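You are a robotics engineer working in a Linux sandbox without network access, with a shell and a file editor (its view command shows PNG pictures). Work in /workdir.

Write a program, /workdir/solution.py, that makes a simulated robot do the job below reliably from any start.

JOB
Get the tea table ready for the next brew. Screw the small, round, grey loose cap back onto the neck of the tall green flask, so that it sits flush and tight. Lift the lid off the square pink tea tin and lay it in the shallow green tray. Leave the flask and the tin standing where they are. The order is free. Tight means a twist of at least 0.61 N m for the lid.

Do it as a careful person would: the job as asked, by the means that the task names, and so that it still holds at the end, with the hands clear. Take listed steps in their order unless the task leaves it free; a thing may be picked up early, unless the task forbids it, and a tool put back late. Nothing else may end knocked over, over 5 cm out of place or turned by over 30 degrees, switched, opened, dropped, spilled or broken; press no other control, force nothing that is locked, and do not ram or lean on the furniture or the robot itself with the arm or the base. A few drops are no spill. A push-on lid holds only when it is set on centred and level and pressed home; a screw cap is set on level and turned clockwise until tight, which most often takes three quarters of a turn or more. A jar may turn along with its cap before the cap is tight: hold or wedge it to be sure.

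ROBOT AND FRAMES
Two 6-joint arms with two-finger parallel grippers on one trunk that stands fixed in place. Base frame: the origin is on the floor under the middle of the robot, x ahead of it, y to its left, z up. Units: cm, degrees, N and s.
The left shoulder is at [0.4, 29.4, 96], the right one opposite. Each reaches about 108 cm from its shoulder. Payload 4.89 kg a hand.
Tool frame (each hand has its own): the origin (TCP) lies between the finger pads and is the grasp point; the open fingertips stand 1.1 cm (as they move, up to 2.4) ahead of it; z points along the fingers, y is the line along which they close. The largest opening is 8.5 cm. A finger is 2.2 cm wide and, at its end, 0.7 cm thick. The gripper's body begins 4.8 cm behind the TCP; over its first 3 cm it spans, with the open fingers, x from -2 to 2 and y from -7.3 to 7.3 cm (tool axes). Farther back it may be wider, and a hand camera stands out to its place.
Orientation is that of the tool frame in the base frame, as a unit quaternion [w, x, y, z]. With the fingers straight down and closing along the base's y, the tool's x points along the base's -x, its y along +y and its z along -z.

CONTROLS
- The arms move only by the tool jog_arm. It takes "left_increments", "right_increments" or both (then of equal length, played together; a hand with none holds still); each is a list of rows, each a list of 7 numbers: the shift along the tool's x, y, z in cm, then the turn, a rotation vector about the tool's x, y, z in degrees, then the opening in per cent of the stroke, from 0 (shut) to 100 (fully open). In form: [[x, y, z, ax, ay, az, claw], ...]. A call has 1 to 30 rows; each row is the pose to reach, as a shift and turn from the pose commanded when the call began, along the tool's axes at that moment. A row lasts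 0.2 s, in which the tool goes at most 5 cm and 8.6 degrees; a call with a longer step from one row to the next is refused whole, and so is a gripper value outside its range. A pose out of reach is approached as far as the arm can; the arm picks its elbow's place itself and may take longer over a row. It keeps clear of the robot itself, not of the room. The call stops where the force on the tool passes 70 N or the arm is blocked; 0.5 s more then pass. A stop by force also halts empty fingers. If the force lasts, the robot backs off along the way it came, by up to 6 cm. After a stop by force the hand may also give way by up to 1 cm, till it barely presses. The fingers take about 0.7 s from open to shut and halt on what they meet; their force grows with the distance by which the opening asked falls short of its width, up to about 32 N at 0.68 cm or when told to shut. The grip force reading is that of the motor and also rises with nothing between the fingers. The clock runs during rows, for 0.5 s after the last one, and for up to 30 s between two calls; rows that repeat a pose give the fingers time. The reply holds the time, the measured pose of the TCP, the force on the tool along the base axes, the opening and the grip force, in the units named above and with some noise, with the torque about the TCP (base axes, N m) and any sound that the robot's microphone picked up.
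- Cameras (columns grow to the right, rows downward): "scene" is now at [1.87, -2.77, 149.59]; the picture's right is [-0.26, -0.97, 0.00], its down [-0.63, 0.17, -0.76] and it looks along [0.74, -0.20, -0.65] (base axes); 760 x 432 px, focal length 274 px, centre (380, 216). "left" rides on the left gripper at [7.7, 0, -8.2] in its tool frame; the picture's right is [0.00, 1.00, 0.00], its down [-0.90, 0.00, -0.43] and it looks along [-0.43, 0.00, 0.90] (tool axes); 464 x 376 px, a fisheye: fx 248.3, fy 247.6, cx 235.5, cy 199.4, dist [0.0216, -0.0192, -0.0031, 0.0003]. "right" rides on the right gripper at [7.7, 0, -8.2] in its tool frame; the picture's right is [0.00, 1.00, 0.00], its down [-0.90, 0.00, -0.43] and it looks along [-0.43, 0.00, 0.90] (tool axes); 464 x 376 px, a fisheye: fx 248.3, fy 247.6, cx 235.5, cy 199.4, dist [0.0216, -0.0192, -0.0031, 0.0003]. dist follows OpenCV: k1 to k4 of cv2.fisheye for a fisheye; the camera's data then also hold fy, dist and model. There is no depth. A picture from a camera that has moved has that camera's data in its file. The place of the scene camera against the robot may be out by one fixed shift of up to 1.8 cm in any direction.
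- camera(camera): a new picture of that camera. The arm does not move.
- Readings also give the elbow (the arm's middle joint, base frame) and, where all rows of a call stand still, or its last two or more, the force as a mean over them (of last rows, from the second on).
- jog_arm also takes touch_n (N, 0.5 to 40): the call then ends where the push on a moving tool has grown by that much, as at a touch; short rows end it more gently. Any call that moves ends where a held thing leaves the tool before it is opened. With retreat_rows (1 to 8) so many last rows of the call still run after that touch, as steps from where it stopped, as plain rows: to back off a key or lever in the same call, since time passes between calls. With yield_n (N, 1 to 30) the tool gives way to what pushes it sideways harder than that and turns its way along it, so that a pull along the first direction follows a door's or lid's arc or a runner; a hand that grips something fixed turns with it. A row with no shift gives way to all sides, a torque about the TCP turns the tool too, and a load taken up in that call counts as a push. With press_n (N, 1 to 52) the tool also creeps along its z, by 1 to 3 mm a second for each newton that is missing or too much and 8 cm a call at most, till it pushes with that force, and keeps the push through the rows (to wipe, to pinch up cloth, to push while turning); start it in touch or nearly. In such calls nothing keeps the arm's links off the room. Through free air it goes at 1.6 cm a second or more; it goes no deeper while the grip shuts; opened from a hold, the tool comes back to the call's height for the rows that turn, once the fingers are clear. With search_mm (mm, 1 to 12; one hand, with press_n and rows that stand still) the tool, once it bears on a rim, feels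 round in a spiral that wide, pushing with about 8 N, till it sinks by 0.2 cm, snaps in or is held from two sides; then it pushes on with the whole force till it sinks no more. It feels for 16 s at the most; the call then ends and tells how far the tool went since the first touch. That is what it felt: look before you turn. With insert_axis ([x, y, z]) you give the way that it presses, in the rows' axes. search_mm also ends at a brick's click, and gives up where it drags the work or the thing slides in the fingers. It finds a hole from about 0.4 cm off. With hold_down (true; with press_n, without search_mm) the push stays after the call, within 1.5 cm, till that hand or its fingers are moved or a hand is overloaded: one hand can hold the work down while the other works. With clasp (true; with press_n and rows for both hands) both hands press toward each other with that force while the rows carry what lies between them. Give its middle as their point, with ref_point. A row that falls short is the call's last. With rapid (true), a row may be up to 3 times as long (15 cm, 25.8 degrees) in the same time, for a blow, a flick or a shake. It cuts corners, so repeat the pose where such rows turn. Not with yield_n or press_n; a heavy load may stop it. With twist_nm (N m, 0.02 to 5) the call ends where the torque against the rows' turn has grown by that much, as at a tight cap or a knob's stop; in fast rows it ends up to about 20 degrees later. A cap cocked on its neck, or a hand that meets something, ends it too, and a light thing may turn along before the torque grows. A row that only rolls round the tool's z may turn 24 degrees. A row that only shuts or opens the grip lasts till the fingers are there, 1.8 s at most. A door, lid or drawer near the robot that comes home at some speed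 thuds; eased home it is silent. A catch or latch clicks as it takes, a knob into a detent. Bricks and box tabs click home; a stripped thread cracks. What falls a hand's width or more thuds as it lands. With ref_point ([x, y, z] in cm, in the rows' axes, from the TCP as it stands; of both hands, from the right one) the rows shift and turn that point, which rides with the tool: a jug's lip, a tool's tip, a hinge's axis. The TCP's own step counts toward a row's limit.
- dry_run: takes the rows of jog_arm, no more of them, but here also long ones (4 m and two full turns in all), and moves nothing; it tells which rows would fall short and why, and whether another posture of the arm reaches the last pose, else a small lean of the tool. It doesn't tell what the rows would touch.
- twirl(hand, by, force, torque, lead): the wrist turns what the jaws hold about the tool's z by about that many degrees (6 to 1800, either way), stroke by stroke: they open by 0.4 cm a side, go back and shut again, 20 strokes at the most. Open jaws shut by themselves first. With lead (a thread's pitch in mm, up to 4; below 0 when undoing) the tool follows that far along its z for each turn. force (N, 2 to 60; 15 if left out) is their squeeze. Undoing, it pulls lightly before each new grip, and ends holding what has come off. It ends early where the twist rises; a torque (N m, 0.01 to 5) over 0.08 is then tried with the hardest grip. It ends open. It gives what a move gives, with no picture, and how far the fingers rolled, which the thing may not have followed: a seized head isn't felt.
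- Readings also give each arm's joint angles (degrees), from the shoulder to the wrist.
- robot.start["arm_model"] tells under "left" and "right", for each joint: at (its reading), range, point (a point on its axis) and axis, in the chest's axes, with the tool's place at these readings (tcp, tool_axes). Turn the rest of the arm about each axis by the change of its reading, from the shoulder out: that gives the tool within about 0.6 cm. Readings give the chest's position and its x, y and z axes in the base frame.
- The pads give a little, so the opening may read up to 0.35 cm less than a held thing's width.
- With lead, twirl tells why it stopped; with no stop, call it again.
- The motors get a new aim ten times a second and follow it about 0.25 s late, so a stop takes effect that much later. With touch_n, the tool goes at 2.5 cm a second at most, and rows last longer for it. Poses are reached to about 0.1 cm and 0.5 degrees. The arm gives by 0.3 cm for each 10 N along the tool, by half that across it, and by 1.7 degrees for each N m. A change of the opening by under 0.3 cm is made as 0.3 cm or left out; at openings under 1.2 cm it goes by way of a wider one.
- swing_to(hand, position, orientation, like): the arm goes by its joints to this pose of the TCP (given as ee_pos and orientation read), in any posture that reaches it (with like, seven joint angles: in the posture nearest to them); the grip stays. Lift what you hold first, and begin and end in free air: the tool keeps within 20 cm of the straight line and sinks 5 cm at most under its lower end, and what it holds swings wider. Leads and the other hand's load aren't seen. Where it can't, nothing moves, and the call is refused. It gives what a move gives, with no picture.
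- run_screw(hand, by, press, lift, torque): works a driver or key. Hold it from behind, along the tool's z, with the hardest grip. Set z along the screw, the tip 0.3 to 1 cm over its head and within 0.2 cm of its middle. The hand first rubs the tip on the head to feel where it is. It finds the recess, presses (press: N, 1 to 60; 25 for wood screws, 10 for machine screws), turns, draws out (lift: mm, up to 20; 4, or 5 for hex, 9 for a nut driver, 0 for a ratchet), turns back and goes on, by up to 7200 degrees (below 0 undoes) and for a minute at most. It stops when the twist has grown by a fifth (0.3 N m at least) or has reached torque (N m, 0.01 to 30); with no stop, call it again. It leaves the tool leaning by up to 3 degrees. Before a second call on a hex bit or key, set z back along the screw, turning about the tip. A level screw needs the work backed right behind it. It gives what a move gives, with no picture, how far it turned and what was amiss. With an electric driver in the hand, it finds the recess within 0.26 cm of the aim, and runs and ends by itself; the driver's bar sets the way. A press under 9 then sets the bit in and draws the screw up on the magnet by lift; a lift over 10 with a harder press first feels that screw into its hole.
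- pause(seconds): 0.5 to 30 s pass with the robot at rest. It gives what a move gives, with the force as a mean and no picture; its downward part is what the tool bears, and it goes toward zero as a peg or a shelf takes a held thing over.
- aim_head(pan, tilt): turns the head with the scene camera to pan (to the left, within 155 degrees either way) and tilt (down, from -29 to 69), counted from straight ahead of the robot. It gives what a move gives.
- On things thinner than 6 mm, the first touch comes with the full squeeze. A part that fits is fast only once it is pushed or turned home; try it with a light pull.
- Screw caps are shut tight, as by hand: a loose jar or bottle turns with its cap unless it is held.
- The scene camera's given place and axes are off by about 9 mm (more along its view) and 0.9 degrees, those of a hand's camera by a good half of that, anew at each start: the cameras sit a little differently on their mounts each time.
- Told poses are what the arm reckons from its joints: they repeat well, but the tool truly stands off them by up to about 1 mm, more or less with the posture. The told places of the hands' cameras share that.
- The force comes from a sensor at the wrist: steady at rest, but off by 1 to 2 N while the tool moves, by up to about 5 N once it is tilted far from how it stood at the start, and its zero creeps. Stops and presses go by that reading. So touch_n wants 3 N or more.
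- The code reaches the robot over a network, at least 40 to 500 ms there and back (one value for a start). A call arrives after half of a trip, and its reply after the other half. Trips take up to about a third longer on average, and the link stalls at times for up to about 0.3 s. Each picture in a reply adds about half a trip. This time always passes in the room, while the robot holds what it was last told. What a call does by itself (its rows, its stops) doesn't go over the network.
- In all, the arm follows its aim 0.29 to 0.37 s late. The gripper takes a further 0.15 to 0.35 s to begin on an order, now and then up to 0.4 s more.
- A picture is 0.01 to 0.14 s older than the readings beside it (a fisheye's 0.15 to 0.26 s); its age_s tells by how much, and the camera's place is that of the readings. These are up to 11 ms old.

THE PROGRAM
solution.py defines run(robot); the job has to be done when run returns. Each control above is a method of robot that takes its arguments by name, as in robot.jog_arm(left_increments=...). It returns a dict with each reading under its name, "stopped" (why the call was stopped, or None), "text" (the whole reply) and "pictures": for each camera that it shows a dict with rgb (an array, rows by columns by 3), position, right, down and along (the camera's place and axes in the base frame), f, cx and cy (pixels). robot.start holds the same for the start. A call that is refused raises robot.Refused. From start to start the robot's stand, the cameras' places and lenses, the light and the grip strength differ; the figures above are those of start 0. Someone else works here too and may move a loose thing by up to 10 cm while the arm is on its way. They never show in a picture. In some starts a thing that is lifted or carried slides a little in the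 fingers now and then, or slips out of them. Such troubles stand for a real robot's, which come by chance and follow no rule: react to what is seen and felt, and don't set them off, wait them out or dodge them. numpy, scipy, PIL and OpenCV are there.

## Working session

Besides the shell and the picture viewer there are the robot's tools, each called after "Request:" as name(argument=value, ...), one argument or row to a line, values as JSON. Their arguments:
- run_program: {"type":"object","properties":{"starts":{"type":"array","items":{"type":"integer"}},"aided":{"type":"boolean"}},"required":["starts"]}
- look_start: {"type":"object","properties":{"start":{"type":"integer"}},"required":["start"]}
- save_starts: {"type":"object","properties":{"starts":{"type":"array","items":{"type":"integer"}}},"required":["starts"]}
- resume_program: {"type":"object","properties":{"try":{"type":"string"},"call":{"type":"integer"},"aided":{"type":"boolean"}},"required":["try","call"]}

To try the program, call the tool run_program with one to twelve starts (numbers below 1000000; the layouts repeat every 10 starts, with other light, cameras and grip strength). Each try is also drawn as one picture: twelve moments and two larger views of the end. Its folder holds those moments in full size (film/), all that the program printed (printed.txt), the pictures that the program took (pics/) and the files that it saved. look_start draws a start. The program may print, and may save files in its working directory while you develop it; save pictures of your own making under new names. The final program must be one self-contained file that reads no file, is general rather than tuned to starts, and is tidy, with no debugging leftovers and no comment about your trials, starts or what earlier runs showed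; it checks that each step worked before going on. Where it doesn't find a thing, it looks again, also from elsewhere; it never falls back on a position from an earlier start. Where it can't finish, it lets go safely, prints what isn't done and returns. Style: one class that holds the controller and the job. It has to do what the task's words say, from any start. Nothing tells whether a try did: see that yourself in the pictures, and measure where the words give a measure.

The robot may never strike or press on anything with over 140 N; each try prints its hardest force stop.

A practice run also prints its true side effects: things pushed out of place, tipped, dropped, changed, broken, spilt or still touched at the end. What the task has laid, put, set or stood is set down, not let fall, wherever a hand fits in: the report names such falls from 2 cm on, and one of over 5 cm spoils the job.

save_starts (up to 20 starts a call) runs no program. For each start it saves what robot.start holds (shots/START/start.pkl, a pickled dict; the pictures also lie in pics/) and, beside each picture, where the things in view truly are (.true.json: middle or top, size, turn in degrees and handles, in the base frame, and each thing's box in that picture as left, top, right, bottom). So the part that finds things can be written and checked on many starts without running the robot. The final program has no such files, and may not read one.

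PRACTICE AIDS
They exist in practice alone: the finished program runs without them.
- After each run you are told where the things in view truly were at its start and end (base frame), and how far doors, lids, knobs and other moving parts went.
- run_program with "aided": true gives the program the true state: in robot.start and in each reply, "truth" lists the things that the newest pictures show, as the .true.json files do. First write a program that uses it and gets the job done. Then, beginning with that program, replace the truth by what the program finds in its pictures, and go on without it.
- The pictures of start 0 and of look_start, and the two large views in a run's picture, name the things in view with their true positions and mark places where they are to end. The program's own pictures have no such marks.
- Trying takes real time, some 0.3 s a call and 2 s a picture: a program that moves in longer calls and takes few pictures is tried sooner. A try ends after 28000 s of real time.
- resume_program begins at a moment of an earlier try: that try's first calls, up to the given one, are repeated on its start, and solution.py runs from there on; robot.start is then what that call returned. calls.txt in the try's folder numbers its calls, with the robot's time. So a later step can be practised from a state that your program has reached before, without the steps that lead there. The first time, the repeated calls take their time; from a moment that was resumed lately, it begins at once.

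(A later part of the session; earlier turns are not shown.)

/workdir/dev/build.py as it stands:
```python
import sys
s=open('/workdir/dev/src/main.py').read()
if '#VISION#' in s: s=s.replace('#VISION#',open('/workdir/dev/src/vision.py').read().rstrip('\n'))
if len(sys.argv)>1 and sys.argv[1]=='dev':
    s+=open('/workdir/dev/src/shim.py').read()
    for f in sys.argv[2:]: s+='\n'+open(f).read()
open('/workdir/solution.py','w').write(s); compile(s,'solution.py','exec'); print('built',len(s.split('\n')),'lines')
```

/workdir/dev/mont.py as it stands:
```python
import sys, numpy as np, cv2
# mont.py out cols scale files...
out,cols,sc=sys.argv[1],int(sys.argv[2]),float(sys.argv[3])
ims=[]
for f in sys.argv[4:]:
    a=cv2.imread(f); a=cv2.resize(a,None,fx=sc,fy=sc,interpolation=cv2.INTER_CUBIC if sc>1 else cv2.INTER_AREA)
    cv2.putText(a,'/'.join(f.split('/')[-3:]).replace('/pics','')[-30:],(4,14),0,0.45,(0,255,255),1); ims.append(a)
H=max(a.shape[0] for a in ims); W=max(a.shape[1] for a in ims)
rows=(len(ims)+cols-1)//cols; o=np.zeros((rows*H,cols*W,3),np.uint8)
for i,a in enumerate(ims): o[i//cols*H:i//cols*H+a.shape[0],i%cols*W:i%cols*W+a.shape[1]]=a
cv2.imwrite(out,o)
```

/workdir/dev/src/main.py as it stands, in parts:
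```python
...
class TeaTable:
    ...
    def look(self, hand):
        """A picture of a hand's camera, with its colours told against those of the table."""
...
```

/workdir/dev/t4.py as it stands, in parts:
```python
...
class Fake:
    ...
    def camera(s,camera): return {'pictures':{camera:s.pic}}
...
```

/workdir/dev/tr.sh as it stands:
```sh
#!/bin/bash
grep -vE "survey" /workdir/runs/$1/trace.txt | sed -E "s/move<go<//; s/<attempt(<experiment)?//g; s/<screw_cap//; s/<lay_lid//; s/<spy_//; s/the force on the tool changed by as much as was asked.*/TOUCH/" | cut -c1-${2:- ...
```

```bash
cd /workdir && dev/tr.sh 030_start28 230 | sed -n 1,110p
```

```text
      FIRST ('tea flask', (10.0, 10.0, 25.8)) (75.0, -10.0, 92.9, 0.0, 0)
      FIRST ('tea tin', (7.4, 7.4, 11.3)) (77.0, 10.0, 85.6, 0.0, 0)
      FIRST ('lid', (8.2, 8.2, 1.8)) (77.0, 10.0, 90.7, 0.0, 0)
      FIRST ('kit tray', (17.0, 11.0, 3.0)) (73.0, 27.0, 81.5, 0.0, 0)
      FIRST ('lid', (5.8, 5.8, 1.8)) (80.0, -25.0, 80.9, 0.0, 0)
     calibrate [np.float64(81.0)] [80.02]
     calibrate [np.float64(81.0)] [79.97]
     search ['flask', 55] [[74.5, -9.5, 0.0, 0.0, 0.0, 0.0], 0.42]
     search ['flask', 55] [[74.5, -10.5, 0.0, 0.0, 0.0, 0.0], 0.4]
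     search ['cap', 55] [[96.0, 2.5, 0.0, 0.0, 0.0, 0.0], 0.6]
     search ['cap', 55] [[80.0, -25.0, 0.0, 0.0, 0.0, 0.0], 0.97]
     search ['tin', 55] [[76.5, 10.5, 0.0, 0.0, 0.0, 0.0], 0.66]
     search ['tin', 55] [[77.0, 10.0, 0.0, 0.0, 0.0, 0.0], 0.65]
     search ['tray', 55] [[72.5, 27.0, 0.0, 0.0, 0.0, 0.0], 0.91]
     search ['tray', 55] [[72.5, 26.5, 0.0, 0.0, 0.0, 0.0], 0.84]
16 t23.5 fly<hover<hold_flask   R [74.58, -9.59, 112.95] F[0.0, 0.0, 0.1] T[-0.01, 0.0, -0.01] w8.53 g0.1 j15.3
17 tNone look<hover<hold_flask camera {'camera': 'right'}
     search ['flask', 14] [[75.5, -10.0, 0.0, 0.0, 0.0, 0.0], 0.53]
     fit ['flask'] [[75.03, -10.04, 0.0, 19.99, 0.0, 0.0], 0.92]
     fit ['flask'] [[75.03, -10.04, 0.0, 20.01, 0.0, 0.0], 0.92]
18 t27.3 enter<approach_flask<hold_flask   L [57.65, -0.11, 113.1] F[0.6, -1.7, 3.1] T[0.17, 0.29, 0.18] w8.53 g0.1 j0.1
19 t29.1 enter<approach_flask<hold_flask   L [63.77, -3.48, 101.89] F[0.4, -1.8, 3.2] T[0.2, 0.28, 0.24] w8.53 g0.0 j0.1
20 tNone look<confirm<hold_flask camera {'camera': 'right'}
     search ['flask', 14] [[75.53, -10.04, 0.0, 0.0, 0.0, 0.0], 0.55]
     fit ['flask'] [[74.99, -10.04, 0.0, 20.84, 0.0, 0.0], 0.93]
     fit ['flask'] [[75.0, -10.04, 0.0, 50.82, 0.0, 0.0], 0.93]
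21 t32.2 enter<hold_flask  {'touch_n': 5} L [67.18, -5.57, 102.01] F[0.3, -2.0, 2.9] T[0.15, 0.26, 0.26] w8.53 g0.1 j0.1
22 tNone look<confirm<hold_flask camera {'camera': 'right'}
     search ['flask', 14] [[75.5, -10.04, 0.0, 0.0, 0.0, 0.0], 0.55]
     fit ['flask'] [[75.01, -10.04, 0.0, 13.89, 0.0, 0.0], 0.93]
     fit ['flask'] [[75.01, -10.04, 0.0, 51.23, 0.0, 0.0], 0.92]
23 t35.1 enter<hold_flask  {'touch_n': 5} L [70.2, -7.27, 101.97] F[0.3, -2.0, 2.9] T[0.14, 0.26, 0.25] w8.53 g0.1 j-0.3
24 tNone look<confirm<hold_flask camera {'camera': 'right'}
     search ['flask', 14] [[75.51, -10.04, 0.0, 0.0, 0.0, 0.0], 0.53]
     fit ['flask'] [[75.02, -10.05, 0.0, 47.43, 0.0, 0.0], 0.92]
     fit ['flask'] [[75.02, -10.05, 0.0, 51.35, 0.0, 0.0], 0.93]
25 t38.9 enter<hold_flask  {'touch_n': 5} L [75.08, -10.06, 102.01] F[0.1, -1.9, 2.8] T[0.15, 0.24, 0.25] w8.53 g0.1 j0.1
26 t41.3 grip<hold_flask   L [75.0, -10.02, 102.36] F[-1.0, -1.6, 8.0] T[0.12, 0.21, 0.23] w7.36 g24.2 j-0.1
27 t42.9 press<bear_down<hold_flask  {'press_n': 12, 'insert_axis': [1, 0, 0], 'hold_down': True} L [74.99, -10.02, 102.36] F[-0.9, -1.4, 12.0] T[0.11, 0.27, 0.2] w7.36 g19.6 j-0.1
28 t44.8 grip<hold_flask   L [74.99, -10.01, 102.37] F[-0.6, -1.3, 12.3] T[0.16, 0.22, 0.22] w7.36 g32.8 j0.0
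29 t46.4 press<bear_down<hold_flask  {'press_n': 24, 'insert_axis': [1, 0, 0], 'hold_down': True} L [74.97, -10.0, 102.38] F[1.2, -1.8, 25.2] T[0.25, 0.15, -0.19] w7.36 g32.5 j0.0
30 t49.3 fly<hover<fetch_cap   R [80.09, -24.95, 112.92] F[-0.1, 0.1, -0.2] T[-0.02, -0.01, -0.01] w8.53 g0.0 j2.9(L z102.38 F25.4 w7.36 g32.9)
31 tNone look<hover<fetch_cap camera {'camera': 'right'}
     search ['cap', 14] [[80.0, -25.0, 0.0, 0.0, 0.0, 0.0], 1.0]
     fit ['cap'] [[79.93, -25.06, 0.0, 4.73, 0.0, 0.0], 1.0]
     fit ['cap'] [[79.93, -25.06, 0.0, 4.73, 0.0, 0.0], 1.0]
     choose_grip ['right', 30] [0, 90, 0]
32 t51.0 fly<descend<fetch_cap   R [79.9, -25.11, 113.02] F[0.1, 0.5, -0.2] T[-0.06, 0.04, -0.01] w8.53 g0.0 j2.8(L z102.38 F25.2 w7.36 g33.0)
33 t53.6 descend<fetch_cap   R [79.92, -24.94, 87.9] F[0.2, 0.0, 0.2] T[0.01, 0.02, -0.01] w8.53 g0.0 j2.8(L z102.38 F25.4 w7.36 g32.2)
34 tNone look<confirm<fetch_cap camera {'camera': 'right'}
     search ['cap', 14] [[79.93, -25.06, 0.0, 0.0, 0.0, 0.0], 0.99]
     fit ['cap'] [[79.96, -25.01, 0.0, -6.71, 0.0, 0.0], 1.0]
     fit ['cap'] [[79.96, -25.01, 0.0, -6.71, 0.0, 0.0], 1.0]
35 t55.1 take_cap<fetch_cap   R [79.95, -25.02, 84.52] F[0.1, 0.2, 0.4] T[-0.04, 0.01, 0.01] w8.53 g0.1 j2.4(L z102.38 F25.2 w7.36 g31.9)
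36 t57.0 take_cap<fetch_cap  {'touch_n': 5} R [79.98, -25.07, 82.37] F[0.4, -0.2, 0.7] T[0.02, 0.05, 0.0] w8.53 g0.0 j2.9(L z102.38 F25.3 w7.36 g32.3)
37 t59.4 grip<take_cap<fetch_cap   R [79.95, -25.07, 82.32] F[0.0, 0.2, 0.3] T[-0.04, 0.0, 0.0] w5.73 g34.0 j2.9(L z102.38 F25.1 w7.36 g32.5)
38 t62.2 carry<fetch_cap   R [80.03, -25.18, 110.3] F[0.0, 0.2, -0.4] T[-0.02, 0.0, -0.01] w5.8 g31.6 j2.8(L z102.38 F25.7 w7.36 g32.3)
39 t64.4 carry<fetch_cap   R [75.01, -10.12, 110.41] F[0.3, 0.2, 0.0] T[-0.03, 0.06, -0.01] w5.8 g31.4 j14.7(L z102.38 F25.5 w7.36 g32.1)
40 t65.6 carry<fetch_cap   R [75.03, -10.12, 109.33] F[0.1, -0.3, 0.1] T[0.04, 0.02, 0.0] w5.8 g31.4 j14.9(L z102.38 F25.2 w7.36 g32.2)
41 t67.8 carry<fetch_cap  {'touch_n': 4} R [74.97, -10.08, 107.73] F[0.6, -0.5, 0.1] T[0.06, 0.09, 0.0] w5.8 g31.7 j14.9(L z102.38 F25.2 w7.32 g32.2) | stopped in row 8 (right hand): TOUCH
42 t85.2 press<fetch_cap  {'press_n': 8, 'search_mm': 6} R [74.51, -10.31, 107.62] F[-1.1, 0.4, 8.8] T[0.18, 0.02, 0.06] w5.88 g30.6 j16.7(L z102.4 F25.1 w7.32 g31.2) | the right tool went since the first touch: [-0.5, -0.25, -0.0
43 t87.7 grip<release<inspect_cap   R [74.55, -10.38, 107.61] F[0.2, 0.3, 0.3] T[-0.05, 0.01, 0.0] w8.53 g0.0 j16.6(L z102.4 F23.7 w7.32 g31.4)
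44 t88.9 lift<inspect_cap   R [74.5, -10.38, 108.9] F[0.1, 0.4, 0.1] T[-0.05, 0.01, 0.0] w8.53 g0.2 j16.8(L z102.4 F23.5 w7.32 g31.3)
45 t90.1 inspect_cap   R [75.02, -10.01, 111.86] F[0.4, 0.1, -0.1] T[-0.03, 0.06, -0.01] w8.53 g0.1 j17.0(L z102.4 F23.7 w7.32 g31.8)
46 t91.3 inspect_cap   R [75.06, -9.99, 111.77] F[0.0, 0.7, 0.0] T[-0.11, 0.01, -0.02] w8.53 g0.0 j15.0(L z102.4 F23.5 w7.32 g31.7)
47 tNone look<inspect_cap camera {'camera': 'right'}
      TRUE ('lid', (5.8, 5.8, 1.8)) (73.7, -11.3, 105.7, -12.0, 49)
     search ['cap', 2] [[73.52, -11.05, 24.7, 0.0, 0.0, 0.0], 0.81]
     fit ['cap'] [[74.39, -11.35, 23.78, 0.0, 0.0, 0.0], 0.73]
     fit ['cap'] [[73.08, -10.17, 26.44, 0.0, 15.39, 2.25], 0.65]
     fit ['cap'] [[72.65, -10.15, 27.4, 0.0, 4.64, 23.17], 0.61]
     fit ['cap'] [[72.63, -10.16, 27.44, 0.0, 3.11, 24.53], 0.6]
     fit ['cap'] [[73.28, -10.31, 26.27, 0.0, 11.42, -1.65], 0.69]
     inspect_cap [] [[74.39, -11.35, 23.78, 0.0, 0.0, 0.0], 'seated']
48 t97.7 take_cap<tighten   R [74.33, -11.34, 108.38] F[0.7, 1.0, 0.5] T[-0.14, 0.1, -0.01] w8.53 g0.2 j-144.4(L z102.41 F23.4 w7.32 g31.5)
49 t99.6 take_cap<tighten  {'touch_n': 5} R [74.39, -11.42, 106.07] F[0.1, -0.1, 0.2] T[0.01, 0.03, -0.01] w8.53 g0.0 j-144.4(L z102.41 F23.5 w7.32 g31.4)
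50 t105.6 grip<take_cap<tighten   R [74.49, -11.01, 106.54] F[6.6, 11.8, 8.4] T[-0.28, 0.05, 0.24] w6.44 g34.0 j-144.3(L z102.48 F24.8 w7.28 g30.5)
51 t108.7 grip<release<withdraw<park   R [74.66, -10.71, 106.56] F[0.3, -0.3, -0.4] T[0.02, 0.04, -0.01] w8.53 g0.1 j-144.4(L z102.44 F24.8 w7.28 g30.2)
52 t109.9 lift<withdraw<park   R [74.41, -11.51, 109.12] F[-0.2, 0.1, -0.1] T[-0.02, -0.03, -0.01] w8.53 g0.0 j-144.4(L z102.44 F25.0 w7.28 g30.5)
53 t111.3 fly<withdraw<park   R [74.4, -11.49, 112.91] F[0.6, 0.5, -0.3] T[-0.08, 0.08, -0.01] w8.53 g0.1 j-144.4(L z102.44 F25.1 w7.28 g30.0)
54 t116.9 fly<park   R [51.94, -23.9, 112.94] F[0.3, 0.5, 0.3] T[-0.08, 0.03, 0.0] w8.53 g0.0 j6.0(L z102.44 F24.9 w7.28 g30.4)
55 t119.2 press<bear_down<release<withdraw<park  {'press_n': 4, 'insert_axis': [1, 0, 0], 'hold_down': True} L [74.91, -10.01, 102.89] F[-2.3, -1.5, 11.6] T[0.16, 0.18, 0.28] w6.76 g32.7 j-0.2
56 t120.8 grip<release<withdraw<park   L [75.11, -10.05, 102.64] F[0.6, -2.2, 3.0] T[0.16, 0.24, 0.24] w8.53 g0.0 j-0.1
57 t122.2 withdraw<park   L [70.15, -7.29, 101.92] F[0.7, -2.3, 2.7] T[0.14, 0.2, 0.26] w8.53 g0.2 j-0.1 | heard: thud
58 t123.5 withdraw<park   L [67.24, -5.54, 102.03] F[0.6, -2.5, 2.6] T[0.13, 0.19, 0.3] w8.53 g0.0 j-0.1 | heard: thud
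59 t124.9 withdraw<park   L [63.74, -3.5, 101.93] F[0.9, -2.4, 2.6] T[0.14, 0.19, 0.24] w8.53 g0.1 j-0.1
60 t126.7 withdraw<park   L [57.68, -0.04, 113.03] F[0.3, -2.4, 2.5] T[0.13, 0.19, 0.29] w8.53 g0.0 j-0.1
61 t129.9 withdraw<park   L [51.91, 22.04, 118.02] F[0.7, -1.3, 0.1] T[0.15, 0.04, 0.07] w8.53 g0.1 j9.3
62 t131.7 fly<park   L [52.0, 23.95, 112.99] F[0.0, -0.5, 0.0] T[0.07, -0.03, 0.0] w8.53 g0.0 j5.6
     search ['flask', 55] [[75.5, -11.0, 0.0, 0.0, 0.0, 0.0], 0.35]
     search ['flask', 55] [[75.0, -9.5, 0.0, 0.0, 0.0, 0.0], 0.42]
     search ['cap', 55] [[75.0, 11.0, 0.0, 0.0, 0.0, 0.0], 0.56]
     search ['cap', 55] [[97.5, 27.0, 0.0, 0.0, 0.0, 0.0], 0.4]
     search ['tin', 55] [[76.5, 10.0, 0.0, 0.0, 0.0, 0.0], 0.66]
     search ['tin', 55] [[77.0, 10.0, 0.0, 0.0, 0.0, 0.0], 0.69]
     search ['tray', 55] [[72.5, 27.0, 0.0, 0.0, 0.0, 0.0], 0.92]
     search ['tray', 55] [[72.5, 26.0, 0.0, 0.0, 0.0, 0.0], 0.73]
78 t153.5 fly<hover   L [72.47, 26.93, 112.87] F[-0.3, -0.2, 0.0] T[0.02, -0.05, -0.01] w8.53 g0.1 j1.5
79 tNone look<hover camera {'camera': 'left'}
     search ['tray', 14] [[73.0, 27.0, 0.0, 0.0, 0.0, 0.0], 0.87]
     fit ['tray'] [[72.9, 26.94, 0.0, -0.12, 0.0, 0.0], 0.82]
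     fit ['tray'] [[72.9, 26.94, 0.0, -0.12, 0.0, 0.0], 0.82]
80 t156.1 fly<hover   L [76.93, 9.94, 113.01] F[-0.1, 0.1, 0.4] T[-0.01, 0.0, 0.0] w8.53 g0.0 j14.4
81 tNone look<hover camera {'camera': 'left'}
     search ['tin', 14] [[77.0, 10.0, 0.0, 0.0, 0.0, 0.0], 0.84]
     fit ['tin'] [[77.05, 9.99, 0.0, -0.29, 0.0, 0.0], 0.98]
     fit ['tin'] [[77.05, 9.99, 0.0, -0.29, 0.0, 0.0], 0.98]
     in_tray [] [np.False_]
     choose_grip ['left', 90] [0, 90, 0]
82 t157.6 fly<descend<move_lid   L [77.11, 10.04, 113.05] F[-0.5, -0.5, -0.2] T[0.05, -0.05, -0.02] w8.53 g0.1 j13.8
```

View /workdir/runs/030_start28/film.png

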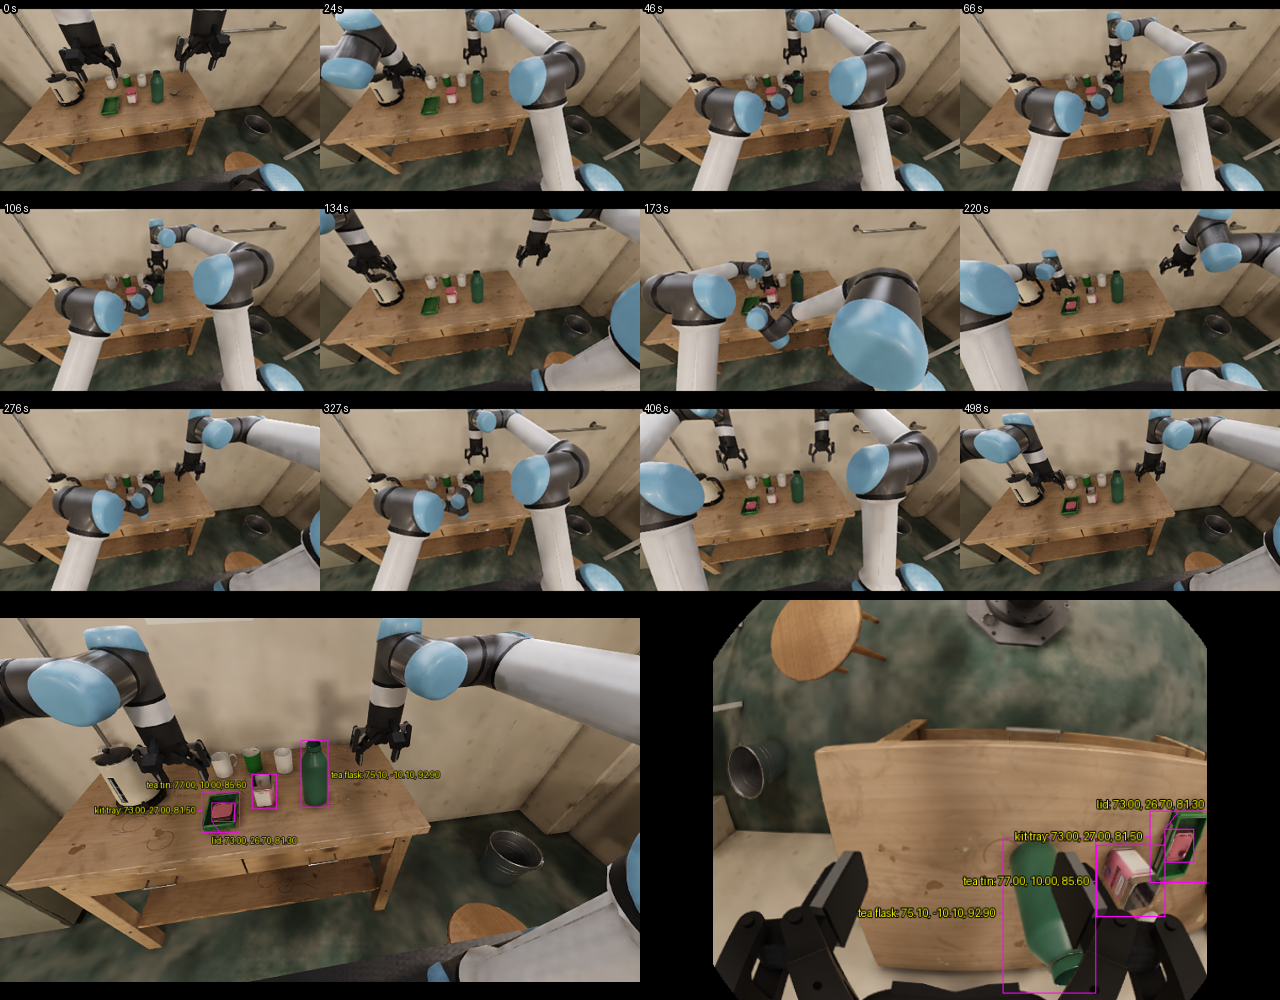

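```bash
cd /workdir && cat dev/x8.py; cat dev/t4.py; cat dev/t5.py; sed -n 30,48p runs/030_start28/calls.txt | cut -c1-200
cat > dev/x12.py <<'E'
def experiment(s):
    s.table = 80.0
    s.claw = {'left': 0.0, 'right': 0.0}
    s.look('right'); s.look('left')
    s.robot.camera(camera='scene')
E
python dev/build.py dev dev/x12.py
```

```text
def experiment(s):
    # cap placed with deliberate offsets, then search
    np.set_printoptions(suppress=True,precision=2)
    s.locate('flask','cap'); s.hold_flask(); true=s.places['flask'].copy()
    s.fetch_cap(); print('first',s.inspect_cap()[1])
    rng=np.random.default_rng(int(s.robot.start['left_ee_pos'][0]*100))
    for r in (0.25,0.4):
        a=rng.uniform(0,6.283); off=r*np.array([np.cos(a),np.sin(a)])
        cap,lie=s.inspect_cap()
        s.take_cap(cap if lie=='seated' else np.r_[true[:2],s.RIM-1.1],s.frame())
        p=s.pose('right')[0]; s.lift('right',2.2,stride=1); s.go('right',np.r_[true[:2]+off,p[2]+2.2])
        s.go('right',np.r_[true[:2]+off,p[2]-2],stride=.3,touch_n=4); h=s.pose('right')[0][2]-p[2]
        t=s.state['time_s']; s.press('right',8,search_mm=6)
        print(r,off,'touch',round(h,2),'after',s.pose('right')[0]-np.r_[true[:2],p[2]],round(s.state['time_s']-t),'s',str(s.state['stopped'])[:150],'->',s.inspect_cap()[1])
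    for _ in range(4):
        cap,lie=s.inspect_cap()
        if lie!='seated': break
        if s.tighten(cap): break
    print(s.inspect_cap())
    s.bear_down(5); s.park('right'); s.park('left')
import sys,pickle,time,numpy as np
sys.path.insert(0,'/workdir')
import solution
np.set_printoptions(precision=2,suppress=True,linewidth=200,floatmode='fixed',sign=' ')
START=pickle.load(open('/workdir/shots/0/start.pkl','rb'))
class Fake:
    start=START; Refused=Exception
    def camera(s,camera): return {'pictures':{camera:s.pic}}
def view(J,e):
    J.robot.pic=e['pic']; return J.look(e['cam'])
def load(d):
    log=pickle.load(open(f'/workdir/runs/{d}/log.pkl','rb')); J=solution.TeaTable(Fake())
    V=[view(J,e) for e in log]
    vs={h:[v for v in V[:10] if v['hand']==h] for h in J.SIDE}
    r=J.table_height(vs['left'],(75,24)); J.table=np.mean([J.calibrate(vs[h],(75,24*s),r) for h,s in J.SIDE.items()])
    return J,log,V,vs
if __name__=='__main__':
    for d in sys.argv[1:]:
        J,log,V,vs=load(d); print(d,J.table)
        for n in J.SHAPES:
            t=time.time(); r=[J.search(n,v,(75,0),55,J.LID_FEET if n=='lid' else (0,)) for v in vs.values()]
            print('  ',n,*[f'{p[:4]} {s:.2f}' for p,s in r],f'{time.time()-t:.1f}s')
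from t4 import *
import cv2
def proj(J,v,P):
    eye,axes=J.eye(v); x,y,z=((P-eye)@axes).T; r=np.hypot(x,y); a=np.arctan2(r,z); s=a*np.polyval([*v['dist'][::-1],1],a*a)/r
    return np.c_[v['cx']+v['f']*x*s,v['cy']+v['fy']*y*s]
def crop(J,v,name,places,half=45,sc=5,img=None):
    c=proj(J,v,J.corners(name,places[0])[-1]).mean(0).astype(int)
    im=v['rgb'][...,::-1] if img is None else np.repeat((np.clip(img,0,1)*255).astype(np.uint8)[...,None],3,2)
    im=cv2.copyMakeBorder(np.ascontiguousarray(im),99,99,99,99,0)[c[1]+99-half:c[1]+99+half,c[0]+99-half:c[0]+99+half]
    im=cv2.resize(im,None,fx=sc,fy=sc,interpolation=cv2.INTER_CUBIC)
    for p,col in zip(places,[(0,255,255),(255,255,0)]):
        q=(proj(J,v,J.corners(name,p)[-1])-c+half+.5)*sc
        cv2.polylines(im,[cv2.convexHull(q.astype(np.float32)).astype(np.int32)],True,col,1)
    return im
if __name__=='__main__':
    J,log,V,vs=load('019_start4')
    W=[v for e,v in zip(log,V) if 'find_lid' in e['stack']][:3]
    T=np.array([67.9,26.9,80.4-J.table,0,0,0]); B=np.array([67.82, 26.49, 1.3, -0.46, -18.17, -1.45])
    cv2.imwrite('/workdir/m.png',np.vstack([np.hstack([crop(J,v,'lid',[T,B]) for v in W]),np.hstack([crop(J,v,'lid',[T],img=J.contrast('lid',v)*.6+.2) for v in W])]))
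30 49.3 s jog_arm
31 49.4 s camera
32 51.0 s jog_arm
33 53.6 s jog_arm
34 53.7 s camera
35 55.1 s jog_arm
36 57.0 s jog_arm
37 59.4 s jog_arm
38 62.2 s jog_arm
39 64.4 s jog_arm
40 65.6 s jog_arm
41 67.8 s jog_arm
42 85.2 s jog_arm
43 87.7 s jog_arm
44 88.9 s jog_arm
45 90.1 s jog_arm
46 91.3 s jog_arm
47 91.5 s camera
48 97.7 s jog_arm
built 818 lines
```

Request:
resume_program(
  try="030_start28",
  call=40,
  aided=true,
)

```text
start 28: the program ran to its end; ended at 66 s after 3 calls; force stops 0; side effects: tea flask is still touched; tea flask/cap is still touched; picture: runs/031_start28/film.png
truly, at the start (base frame, cm): tea flask middle [75.0, -10.0, 92.9], turned 0.0 degrees; tea tin middle [77.0, 10.0, 85.6], turned 0.0 degrees
truly, at the end (base frame, cm): tea flask middle [75.0, -10.0, 92.9], turned 0.0 degrees; tea tin middle [77.0, 10.0, 85.6], turned 0.0 degrees; lid middle [74.9, -10.1, 111.4], turned 0.0 degrees; lid middle [77.0, 10.0, 90.7], turned 0.0 degrees; mug middle [100.0, 2.0, 84.7], turned 20.0 degrees; first aid drawer middle [72.0, -9.5, 66.8], slid to 0.0 (shut 0.0, open 31.2); mug middle [103.0, 15.0, 84.7], turned -20.0 degrees; kit tray middle [73.0, 27.0, 81.5], turned 0.0 degrees
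truly, parts that move: first aid drawer slides from 0 (shut) to 312 (open) mm: 0 at the start, 0 to 0 on the way, 0 at the end
```

```bash
cd /workdir && cat runs/031_start28/trace.txt | cut -c1-200; ls runs/031_start28/pics runs/031_start28/film; python dev/mont.py m.png 2 1.3 runs/031_start28/pics/*right.png runs/031_start28/pics/*left.png
```

```text
1 tNone look<experiment camera {'camera': 'right'}
      FIRST ('tea flask', (10.0, 10.0, 25.8)) (75.0, -10.0, 92.9, 0.0, 0)
      FIRST ('tea tin', (7.4, 7.4, 11.3)) (77.0, 10.0, 85.6, 0.0, 0)
      FIRST ('lid', (5.8, 5.8, 1.8)) (74.9, -10.1, 111.4, 0.0, 2)
      FIRST ('lid', (8.2, 8.2, 1.8)) (77.0, 10.0, 90.7, 0.0, 0)
      FIRST ('kit tray', (17.0, 11.0, 3.0)) (73.0, 27.0, 81.5, 0.0, 0)
2 tNone look<experiment camera {'camera': 'left'}
3 tNone experiment camera {'camera': 'scene'}
runs/031_start28/film:
00_0s.png
01_6s.png
02_11s.png
03_24s.png
04_29s.png
05_35s.png
06_41s.png
07_46s.png
08_54s.png
09_66s.png
10_66s.png
11_66s.png

runs/031_start28/pics:
053_right.json
053_right.png
054_left.json
054_left.png
055_scene.json
055_scene.png
```

View /workdir/m.png

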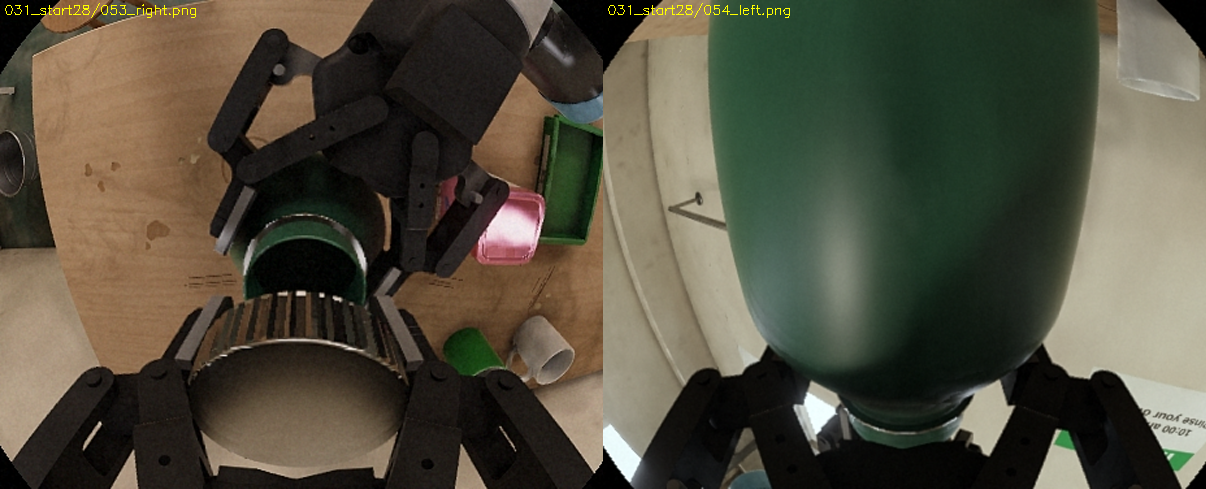

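```bash
cd /workdir && for d in runs/*/; do f=$d/trace.txt; [ -f $f ] || continue; grep -E "(carry|lower|seat|place)[^ ]*<(fetch_cap|screw_cap).*touch_n" $f | head -1 | sed -E "s#.*R \[([^]]*)\].* (w[0-9.]+) (g[0-9.]+) j.*#$d \1 \2 \3#" | cut -c1-100; done | awk '{print}' | sed 's#runs/##' | awk '{ if ($4>106.9 || $4<106.0 || $5!~/w5.7[0-4]/) print}' ; grep -h -c . runs/*/trace.txt | wc -l
```

```text
019_start5/ 75.05, -10.1, 106.93 w5.71 g31.3
023_start0/ 84.76, -14.76, 108.34 w5.72 g31.8
023_start1/ 60.18, -10.16, 107.65 w5.81 g32.4
023_start10/ 67.85, -7.65, 108.11 w5.72 g37.6
023_start7/ 62.84, -16.95, 108.32 w5.73 g27.1
024_start0/ 74.91, -14.82, 108.13 w5.72 g32.1
024_start1/ 69.98, -10.0, 107.0 w5.71 g35.0
024_start11/ 70.15, -9.93, 108.06 w5.72 g32.1
024_start2/ 75.1, -10.08, 108.29 w5.71 g30.8
024_start4/ 69.84, -9.91, 108.08 w5.72 g27.8
024_start6/ 74.98, -14.89, 106.97 w5.72 g28.9
025_start0/ 74.9, -14.85, 108.22 w5.72 g31.3
025_start1/ 70.16, -10.11, 107.45 w5.71 g33.7
025_start2/ 75.01, -9.95, 107.01 w5.71 g30.8
026_start0/ 75.04, -14.95, 107.02 w5.72 g31.5
026_start5/ 75.09, -10.1, 105.42 w5.65 g29.0
027_start0/ 74.82, -15.12, 108.37 w5.76 g31.7
027_start1/ 69.73, -10.3, 108.4 w5.69 g34.6
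027_start2/ 75.02, -10.34, 107.19 w5.81 g30.1
027_start3/ 74.93, -14.86, 108.07 w5.72 g39.6
027_start5/ 75.04, -10.09, 105.42 w5.65 g29.5
027_start6/ 74.84, -15.3, 108.18 w5.75 g28.7
028_start0/ 74.92, -14.88, 108.18 w5.72 g31.7
028_start1/ 70.11, -10.01, 107.0 w5.71 g34.6
028_start2/ 75.17, -10.0, 108.13 w5.81 g30.4
028_start3/ 75.23, -14.8, 106.94 w5.8 g39.8
028_start7/ 70.05, -10.04, 108.36 w5.73 g27.5
029_start0/ 74.91, -14.92, 108.27 w5.72 g31.8
029_start1/ 70.01, -10.01, 107.01 w5.71 g34.3
029_start2/ 75.13, -10.06, 108.22 w5.71 g30.2
029_start3/ 75.13, -14.92, 108.11 w5.72 g40.3
030_start23/ 75.15, -15.0, 107.01 w5.74 g33.5
030_start24/ 69.96, -10.08, 108.09 w5.72 g34.2
030_start25/ 75.13, -9.99, 106.92 w5.72 g34.5
030_start26/ 74.96, -15.03, 106.96 w5.72 g34.7
030_start27/ 70.05, -9.96, 106.94 w5.72 g33.5
030_start28/ 74.97, -10.08, 107.73 w5.8 g31.7
110
```

```bash
cd /workdir && for d in runs/0{1,2,3}*/; do f=$d/trace.txt; [ -f $f ] || continue; echo -n "$(basename $d) "; grep -E "(carry<fetch_cap|grip<take_cap<fetch_cap)" $f | head -5 | sed -E "s#.*R \[[^,]*, [^,]*, ([^]]*)\].* (w[0-9.]+) (g[0-9.]+) j[^(]*(\(.*)?#\1 \2#" | cut -c1-14 | tr '\n' ' '; echo; done | awk 'NF>1'
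```

```text
016_start12 82.39 w5.71 
016_start16 82.23 w5.72 
016_start17 82.23 w5.74 
016_start18 82.36 w5.72 
016_start19 82.34 w5.73 
016_start20 82.37 w5.72 
016_start21 82.38 w5.71 
016_start22 82.39 w5.71 
016_start4 82.23 w5.72 
016_start5 82.3 w5.71 
019_start4 82.23 w5.72 110.21 w5.72 110.18 w5.72 109.28 w5.72 106.82 w5.72 
019_start5 82.32 w5.71 110.3 w5.71 110.38 w5.71 109.38 w5.71 106.93 w5.71 
019_start9 82.29 w5.72 110.25 w5.72 110.35 w5.72 109.28 w5.72 106.27 w5.72 
023_start0 82.54 w5.72 110.49 w5.72 110.53 w5.72 109.51 w5.72 108.34 w5.72 
023_start1 82.34 w5.71 110.4 w5.81 110.37 w5.81 109.3 w5.81 107.65 w5.81 
023_start10 82.32 w5.72 110.21 w5.72 110.46 w5.72 109.32 w5.72 108.11 w5.72 
023_start3 82.39 w5.72 94.3 w5.72 82.42 w5.68 95.02 w5.68 
023_start7 82.56 w5.73 110.49 w5.73 110.6 w5.73 109.53 w5.73 108.32 w5.73 
024_start0 82.37 w5.72 110.36 w5.72 110.31 w5.72 109.44 w5.72 108.13 w5.72 
024_start1 82.36 w5.71 110.32 w5.71 110.39 w5.71 109.33 w5.71 107.0 w5.71 
024_start11 82.29 w5.72 110.29 w5.72 110.28 w5.72 109.28 w5.72 108.06 w5.72 
024_start2 82.46 w5.71 110.42 w5.71 110.44 w5.71 109.47 w5.71 108.29 w5.71 
024_start4 82.28 w5.72 110.29 w5.72 110.27 w5.72 109.33 w5.72 108.08 w5.72 
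024_start6 82.33 w5.72 110.27 w5.72 110.36 w5.72 109.34 w5.72 106.97 w5.72 
025_start0 82.4 w5.72 110.32 w5.72 110.41 w5.72 109.45 w5.72 108.22 w5.72 
025_start1 82.42 w5.71 110.41 w5.71 110.34 w5.71 109.39 w5.71 107.45 w5.71 
025_start2 82.35 w5.71 110.33 w5.71 110.3 w5.71 109.34 w5.71 107.01 w5.71 
025_start5 82.33 w5.71 110.28 w5.71 110.3 w5.71 109.39 w5.71 106.18 w5.71 
026_start0 82.36 w5.72 110.35 w5.72 110.41 w5.72 109.34 w5.72 107.02 w5.72 
026_start5 82.4 w5.71 110.35 w5.71 110.42 w5.67 109.36 w5.67 105.42 w5.65 
027_start0 82.61 w5.76 110.63 w5.76 110.64 w5.76 109.63 w5.76 108.37 w5.76 
027_start1 82.58 w5.69 110.54 w5.69 110.64 w5.69 109.57 w5.69 108.4 w5.69 
027_start2 82.6 w5.81 110.56 w5.81 110.67 w5.81 109.6 w5.81 107.19 w5.81 
027_start3 82.27 w5.72 110.22 w5.72 110.21 w5.72 109.31 w5.72 108.07 w5.72 
027_start4 82.24 w5.72 110.25 w5.72 110.24 w5.72 109.29 w5.72 106.86 w5.72 
027_start5 82.36 w5.71 110.38 w5.67 110.23 w5.67 109.38 w5.67 105.42 w5.65 
027_start6 82.53 w5.75 110.53 w5.75 110.5 w5.75 109.57 w5.75 108.18 w5.75 
028_start0 82.46 w5.72 90.77 w5.72 90.76 w8.52 90.77 w0.0 110.52 w0.0 
028_start1 82.38 w5.71 110.35 w5.71 110.36 w8.52 110.33 w0.0 110.38 w0.0 
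028_start2 82.47 w5.71 110.46 w5.71 110.42 w5.71 110.49 w8.53 110.48 w0.0 
028_start3 82.28 w5.72 110.24 w5.72 110.27 w5.72 110.26 w8.48 110.32 w0.0 
028_start4 82.23 w5.72 110.24 w5.6 110.17 w5.6 110.21 w8.51 110.21 w0.0 
028_start5 82.3 w5.71 110.15 w5.71 110.28 w5.71 110.35 w8.48 110.29 w0.0 
028_start6 82.44 w5.72 110.37 w5.72 110.61 w5.72 110.56 w8.53 110.56 w0.0 
028_start7 82.37 w5.73 110.33 w5.73 110.39 w5.73 110.33 w8.51 110.34 w0.0 
029_start0 82.52 w5.72 110.5 w5.72 110.47 w5.72 109.52 w5.72 108.27 w5.72 
029_start1 82.37 w5.71 110.38 w5.71 110.42 w5.71 109.38 w5.71 107.01 w5.71 
029_start2 82.43 w5.71 110.41 w5.71 110.43 w5.71 109.44 w5.71 108.22 w5.71 
029_start3 82.31 w5.72 110.3 w5.72 110.37 w5.72 109.32 w5.72 108.11 w5.72 
030_start23 82.38 w5.74 110.41 w5.74 110.42 w5.74 109.37 w5.74 107.01 w5.74 
030_start24 82.34 w5.72 110.33 w5.72 110.38 w5.72 109.27 w5.72 108.09 w5.72 
030_start25 82.26 w5.72 110.32 w5.72 110.21 w5.72 109.24 w5.72 106.92 w5.72 
030_start26 82.35 w5.72 110.29 w5.72 110.39 w5.72 109.36 w5.72 106.96 w5.72 
030_start27 82.31 w5.72 110.26 w5.72 110.29 w5.72 109.29 w5.72 106.94 w5.72 
030_start28 82.32 w5.73 110.3 w5.8 110.41 w5.8 109.33 w5.8 107.73 w5.8 
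```

```bash
cd /workdir && grep -h "search_mm" runs/0{24,25,26,27,30}*/trace.txt | sed -E 's/^[0-9]+ t[0-9.]+ //; s/<screw_cap.*search_mm.: 6\}//; s/F\[.*T\[[^]]*\]//; s/\(L[^)]*\)//' | cut -c1-330 | head -40; cat runs/026*/printed.txt | cut -c1-260; cat runs/023_start1/printed.txt; grep -A12 "carry<fetch_cap.*touch" runs/023_start1/trace.txt | cut -c1-200
```

```text
press<fetch_cap<experiment  {'press_n': 8, 'search_mm': 6} R [74.92, -15.02, 107.05]  w5.72 g31.8 j10.8 | the right tool went since the first touch: [-0.02, -0.15, -1.13] | stopped in row 4 (right hand): it sank and bears again, or is held from two sides; the commanded pose is now the measured one
press<experiment  {'press_n': 8, 'search_mm': 6} R [70.33, -10.06, 108.17]  w5.71 g34.7 j15.6 | stopped in row 2 (left hand): the held thing left the tool; the commanded pose is now the measured one
press<experiment  {'press_n': 8, 'search_mm': 6} R [74.96, -9.99, 107.29]  w5.71 g30.6 j14.9 | the right tool went since the first touch: [-0.27, -0.1, -1.14] | stopped in row 4 (right hand): it sank and bears again, or is held from two sides; the commanded pose is now the measured one
press<experiment  {'press_n': 8, 'search_mm': 6} R [74.98, -10.11, 107.02]  w5.71 g31.1 j14.6 | the right tool went since the first touch: [-0.31, -0.05, -1.14] | stopped in row 4 (right hand): it sank and bears again, or is held from two sides; the commanded pose is now the measured one
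press<experiment  {'press_n': 8, 'search_mm': 6} R [74.88, -9.58, 107.63]  w5.71 g31.1 j15.1 | the right tool went since the first touch: [-0.41, 0.66, -0.06]
press<experiment  {'press_n': 8, 'search_mm': 6} R [74.47, -9.73, 106.92]  w5.8 g31.6 j14.7 | the right tool went since the first touch: [-0.42, -0.02, -1.16] | stopped in row 4 (right hand): it sank and bears again, or is held from two sides; the commanded pose is now the measured one
press<experiment  {'press_n': 8, 'search_mm': 6} R [74.43, -9.7, 106.97]  w5.8 g31.6 j15.2 | the right tool went since the first touch: [-0.26, -0.04, -1.12] | stopped in row 4 (right hand): it sank and bears again, or is held from two sides; the commanded pose is now the measured one
press<experiment  {'press_n': 8, 'search_mm': 6} R [75.03, -14.95, 107.01]  w5.72 g31.9 j11.1 | the right tool went since the first touch: [0.27, 0.04, -1.14] | stopped in row 4 (right hand): it sank and bears again, or is held from two sides; the commanded pose is now the measured one
press<experiment  {'press_n': 8, 'search_mm': 6} R [74.97, -14.93, 107.06]  w5.72 g31.9 j11.2 | the right tool went since the first touch: [0.02, -0.46, -1.15] | stopped in row 4 (right hand): it sank and bears again, or is held from two sides; the commanded pose is now the measured one
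press<experiment  {'press_n': 8, 'search_mm': 6} R [75.0, -10.12, 106.99]  w5.71 g31.3 j14.8 | the right tool went since the first touch: [-0.31, -0.03, -1.14] | stopped in row 4 (right hand): it sank and bears again, or is held from two sides; the commanded pose is now the measured one
press<experiment  {'press_n': 8, 'search_mm': 6} R [75.01, -10.14, 107.04]  w5.71 g32.0 j14.6 | the right tool went since the first touch: [-0.35, 0.13, -1.14] | stopped in row 4 (right hand): it sank and bears again, or is held from two sides; the commanded pose is now the measured one
press<fetch_cap R [74.87, -15.08, 107.51]  w5.76 g31.7 j-51.5 | the right tool went since the first touch: [0.03, 0.03, -0.85] | stopped in row 4 (right hand): it sank and bears again, or is held from two sides; the commanded pose is now the measured one
press<fetch_cap R [69.67, -10.2, 107.23]  w5.69 g34.8 j-14.9 | the right tool went since the first touch: [-0.08, 0.09, -1.13] | stopped in row 4 (right hand): it sank and bears again, or is held from two sides; the commanded pose is now the measured one
press<fetch_cap R [75.03, -14.98, 106.88]  w5.72 g39.7 j10.7 | the right tool went since the first touch: [0.04, -0.05, -0.01]
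press<fetch_cap R [75.0, -15.24, 107.11]  w5.75 g28.5 j-50.8 | the right tool went since the first touch: [0.07, -0.03, 0.01]
press<fetch_cap R [70.19, -10.26, 106.95]  w5.72 g34.9 j16.3 | the right tool went since the first touch: [0.28, -0.24, 0.02]
press<fetch_cap R [74.51, -10.31, 107.62]  w5.88 g30.6 j16.7 | the right tool went since the first touch: [-0.5, -0.25, -0.08]
first seated
0.25 [-0.2  -0.16] touch 1.16 after [ 0.05 -0.1   0.01] 5 s stopped in row 4 (right hand): it sank and bears again, or is held from two sides; the commanded pose is now the measured one -> seated
0.4 [0.02 0.4 ] touch 1.2 after [-0.01 -0.08  0.01] 7 s stopped in row 4 (right hand): it sank and bears again, or is held from two sides; the commanded pose is now the measured one -> seated
(array([ 74.96, -14.72,  24.35,   0.  ,   0.  ,   0.  ]), 'seated')
first seated
0.25 [ 0.25 -0.01] touch 1.18 after [-0.03 -0.04  0.  ] 7 s stopped in row 4 (right hand): it sank and bears again, or is held from two sides; the commanded pose is now the measured one -> seated
0.4 [ 0.34 -0.2 ] touch 1.19 after [-0.02 -0.06  0.02] 8 s stopped in row 4 (right hand): it sank and bears again, or is held from two sides; the commanded pose is now the measured one -> seated
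(array([ 74.99, -10.17,  24.45,   0.  ,   0.  ,   0.  ]), 'seated')
flask moved by [-10.   0.]
Trouble: the flask is not in sight
Trouble: the flask is not in sight
Trouble: the flask is not in sight
The lid lies in the tray and the cap is tight.
145 t258.9 move<go<carry<fetch_cap<screw_cap<attempt<experiment  {'touch_n': 4} R [60.18, -10.16, 107.65] F[-0.9, 0.6, 0.8] T[-0.04, -0.07, 0.03] w5.81 g32.4 j18.1 | stopped in row 8 (right hand): the
146 t260.7 grip<release<inspect_cap<spy_<screw_cap<attempt<experiment   R [60.23, -10.15, 107.66] F[-1.0, 0.3, 0.0] T[-0.05, -0.12, 0.04] w8.52 g0.1 j18.1
147 t262.1 move<go<lift<inspect_cap<spy_<screw_cap<attempt<experiment   R [60.25, -10.14, 109.33] F[-0.6, 0.7, -0.8] T[-0.1, -0.09, 0.01] w8.52 g0.1 j18.1
148 t263.6 move<go<inspect_cap<spy_<screw_cap<attempt<experiment   R [60.17, -10.25, 111.77] F[-0.2, 0.7, -0.7] T[-0.1, -0.02, 0.0] w8.52 g0.0 j18.0
149 t265.7 move<go<inspect_cap<spy_<screw_cap<attempt<experiment   R [60.16, -10.25, 111.77] F[-0.4, 0.5, -0.3] T[-0.09, -0.05, 0.01] w8.52 g0.0 j18.0
150 tNone look<inspect_cap<spy_<screw_cap<attempt<experiment camera {'camera': 'right'}
      TRUE ('tea flask', (10.0, 10.0, 25.8)) (60.1, -10.2, 92.9, 0.0, 0)
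      TRUE ('lid', (5.8, 5.8, 1.8)) (60.1, -10.2, 105.6, 0.0, 0)
     search ['cap', 2] [[60.16, -10.21, 24.7, 0.0, 0.0, 0.0], 0.93]
     fit ['cap'] [[60.1, -10.18, 24.72, 0.0, 0.0, 0.0], 0.95]
     inspect_cap [] [[60.1, -10.18, 24.72, 0.0, 0.0, 0.0], 'seated']
151 t268.5 grip<tighten<spy_<screw_cap<attempt<experiment   L [60.06, -10.07, 102.8] F[-2.4, -0.1, 11.9] T[-0.08, 0.06, 0.08] w6.91 g32.8 j-0.1
152 t269.9 move<go<lift<bear_down<tighten<spy_<screw_cap<attempt<experiment   L [60.05, -10.06, 102.8] F[-1.7, -1.1, 22.6] T[-0.14, 0.11, 0.5] w6.91 g32.2 j-0.1
```

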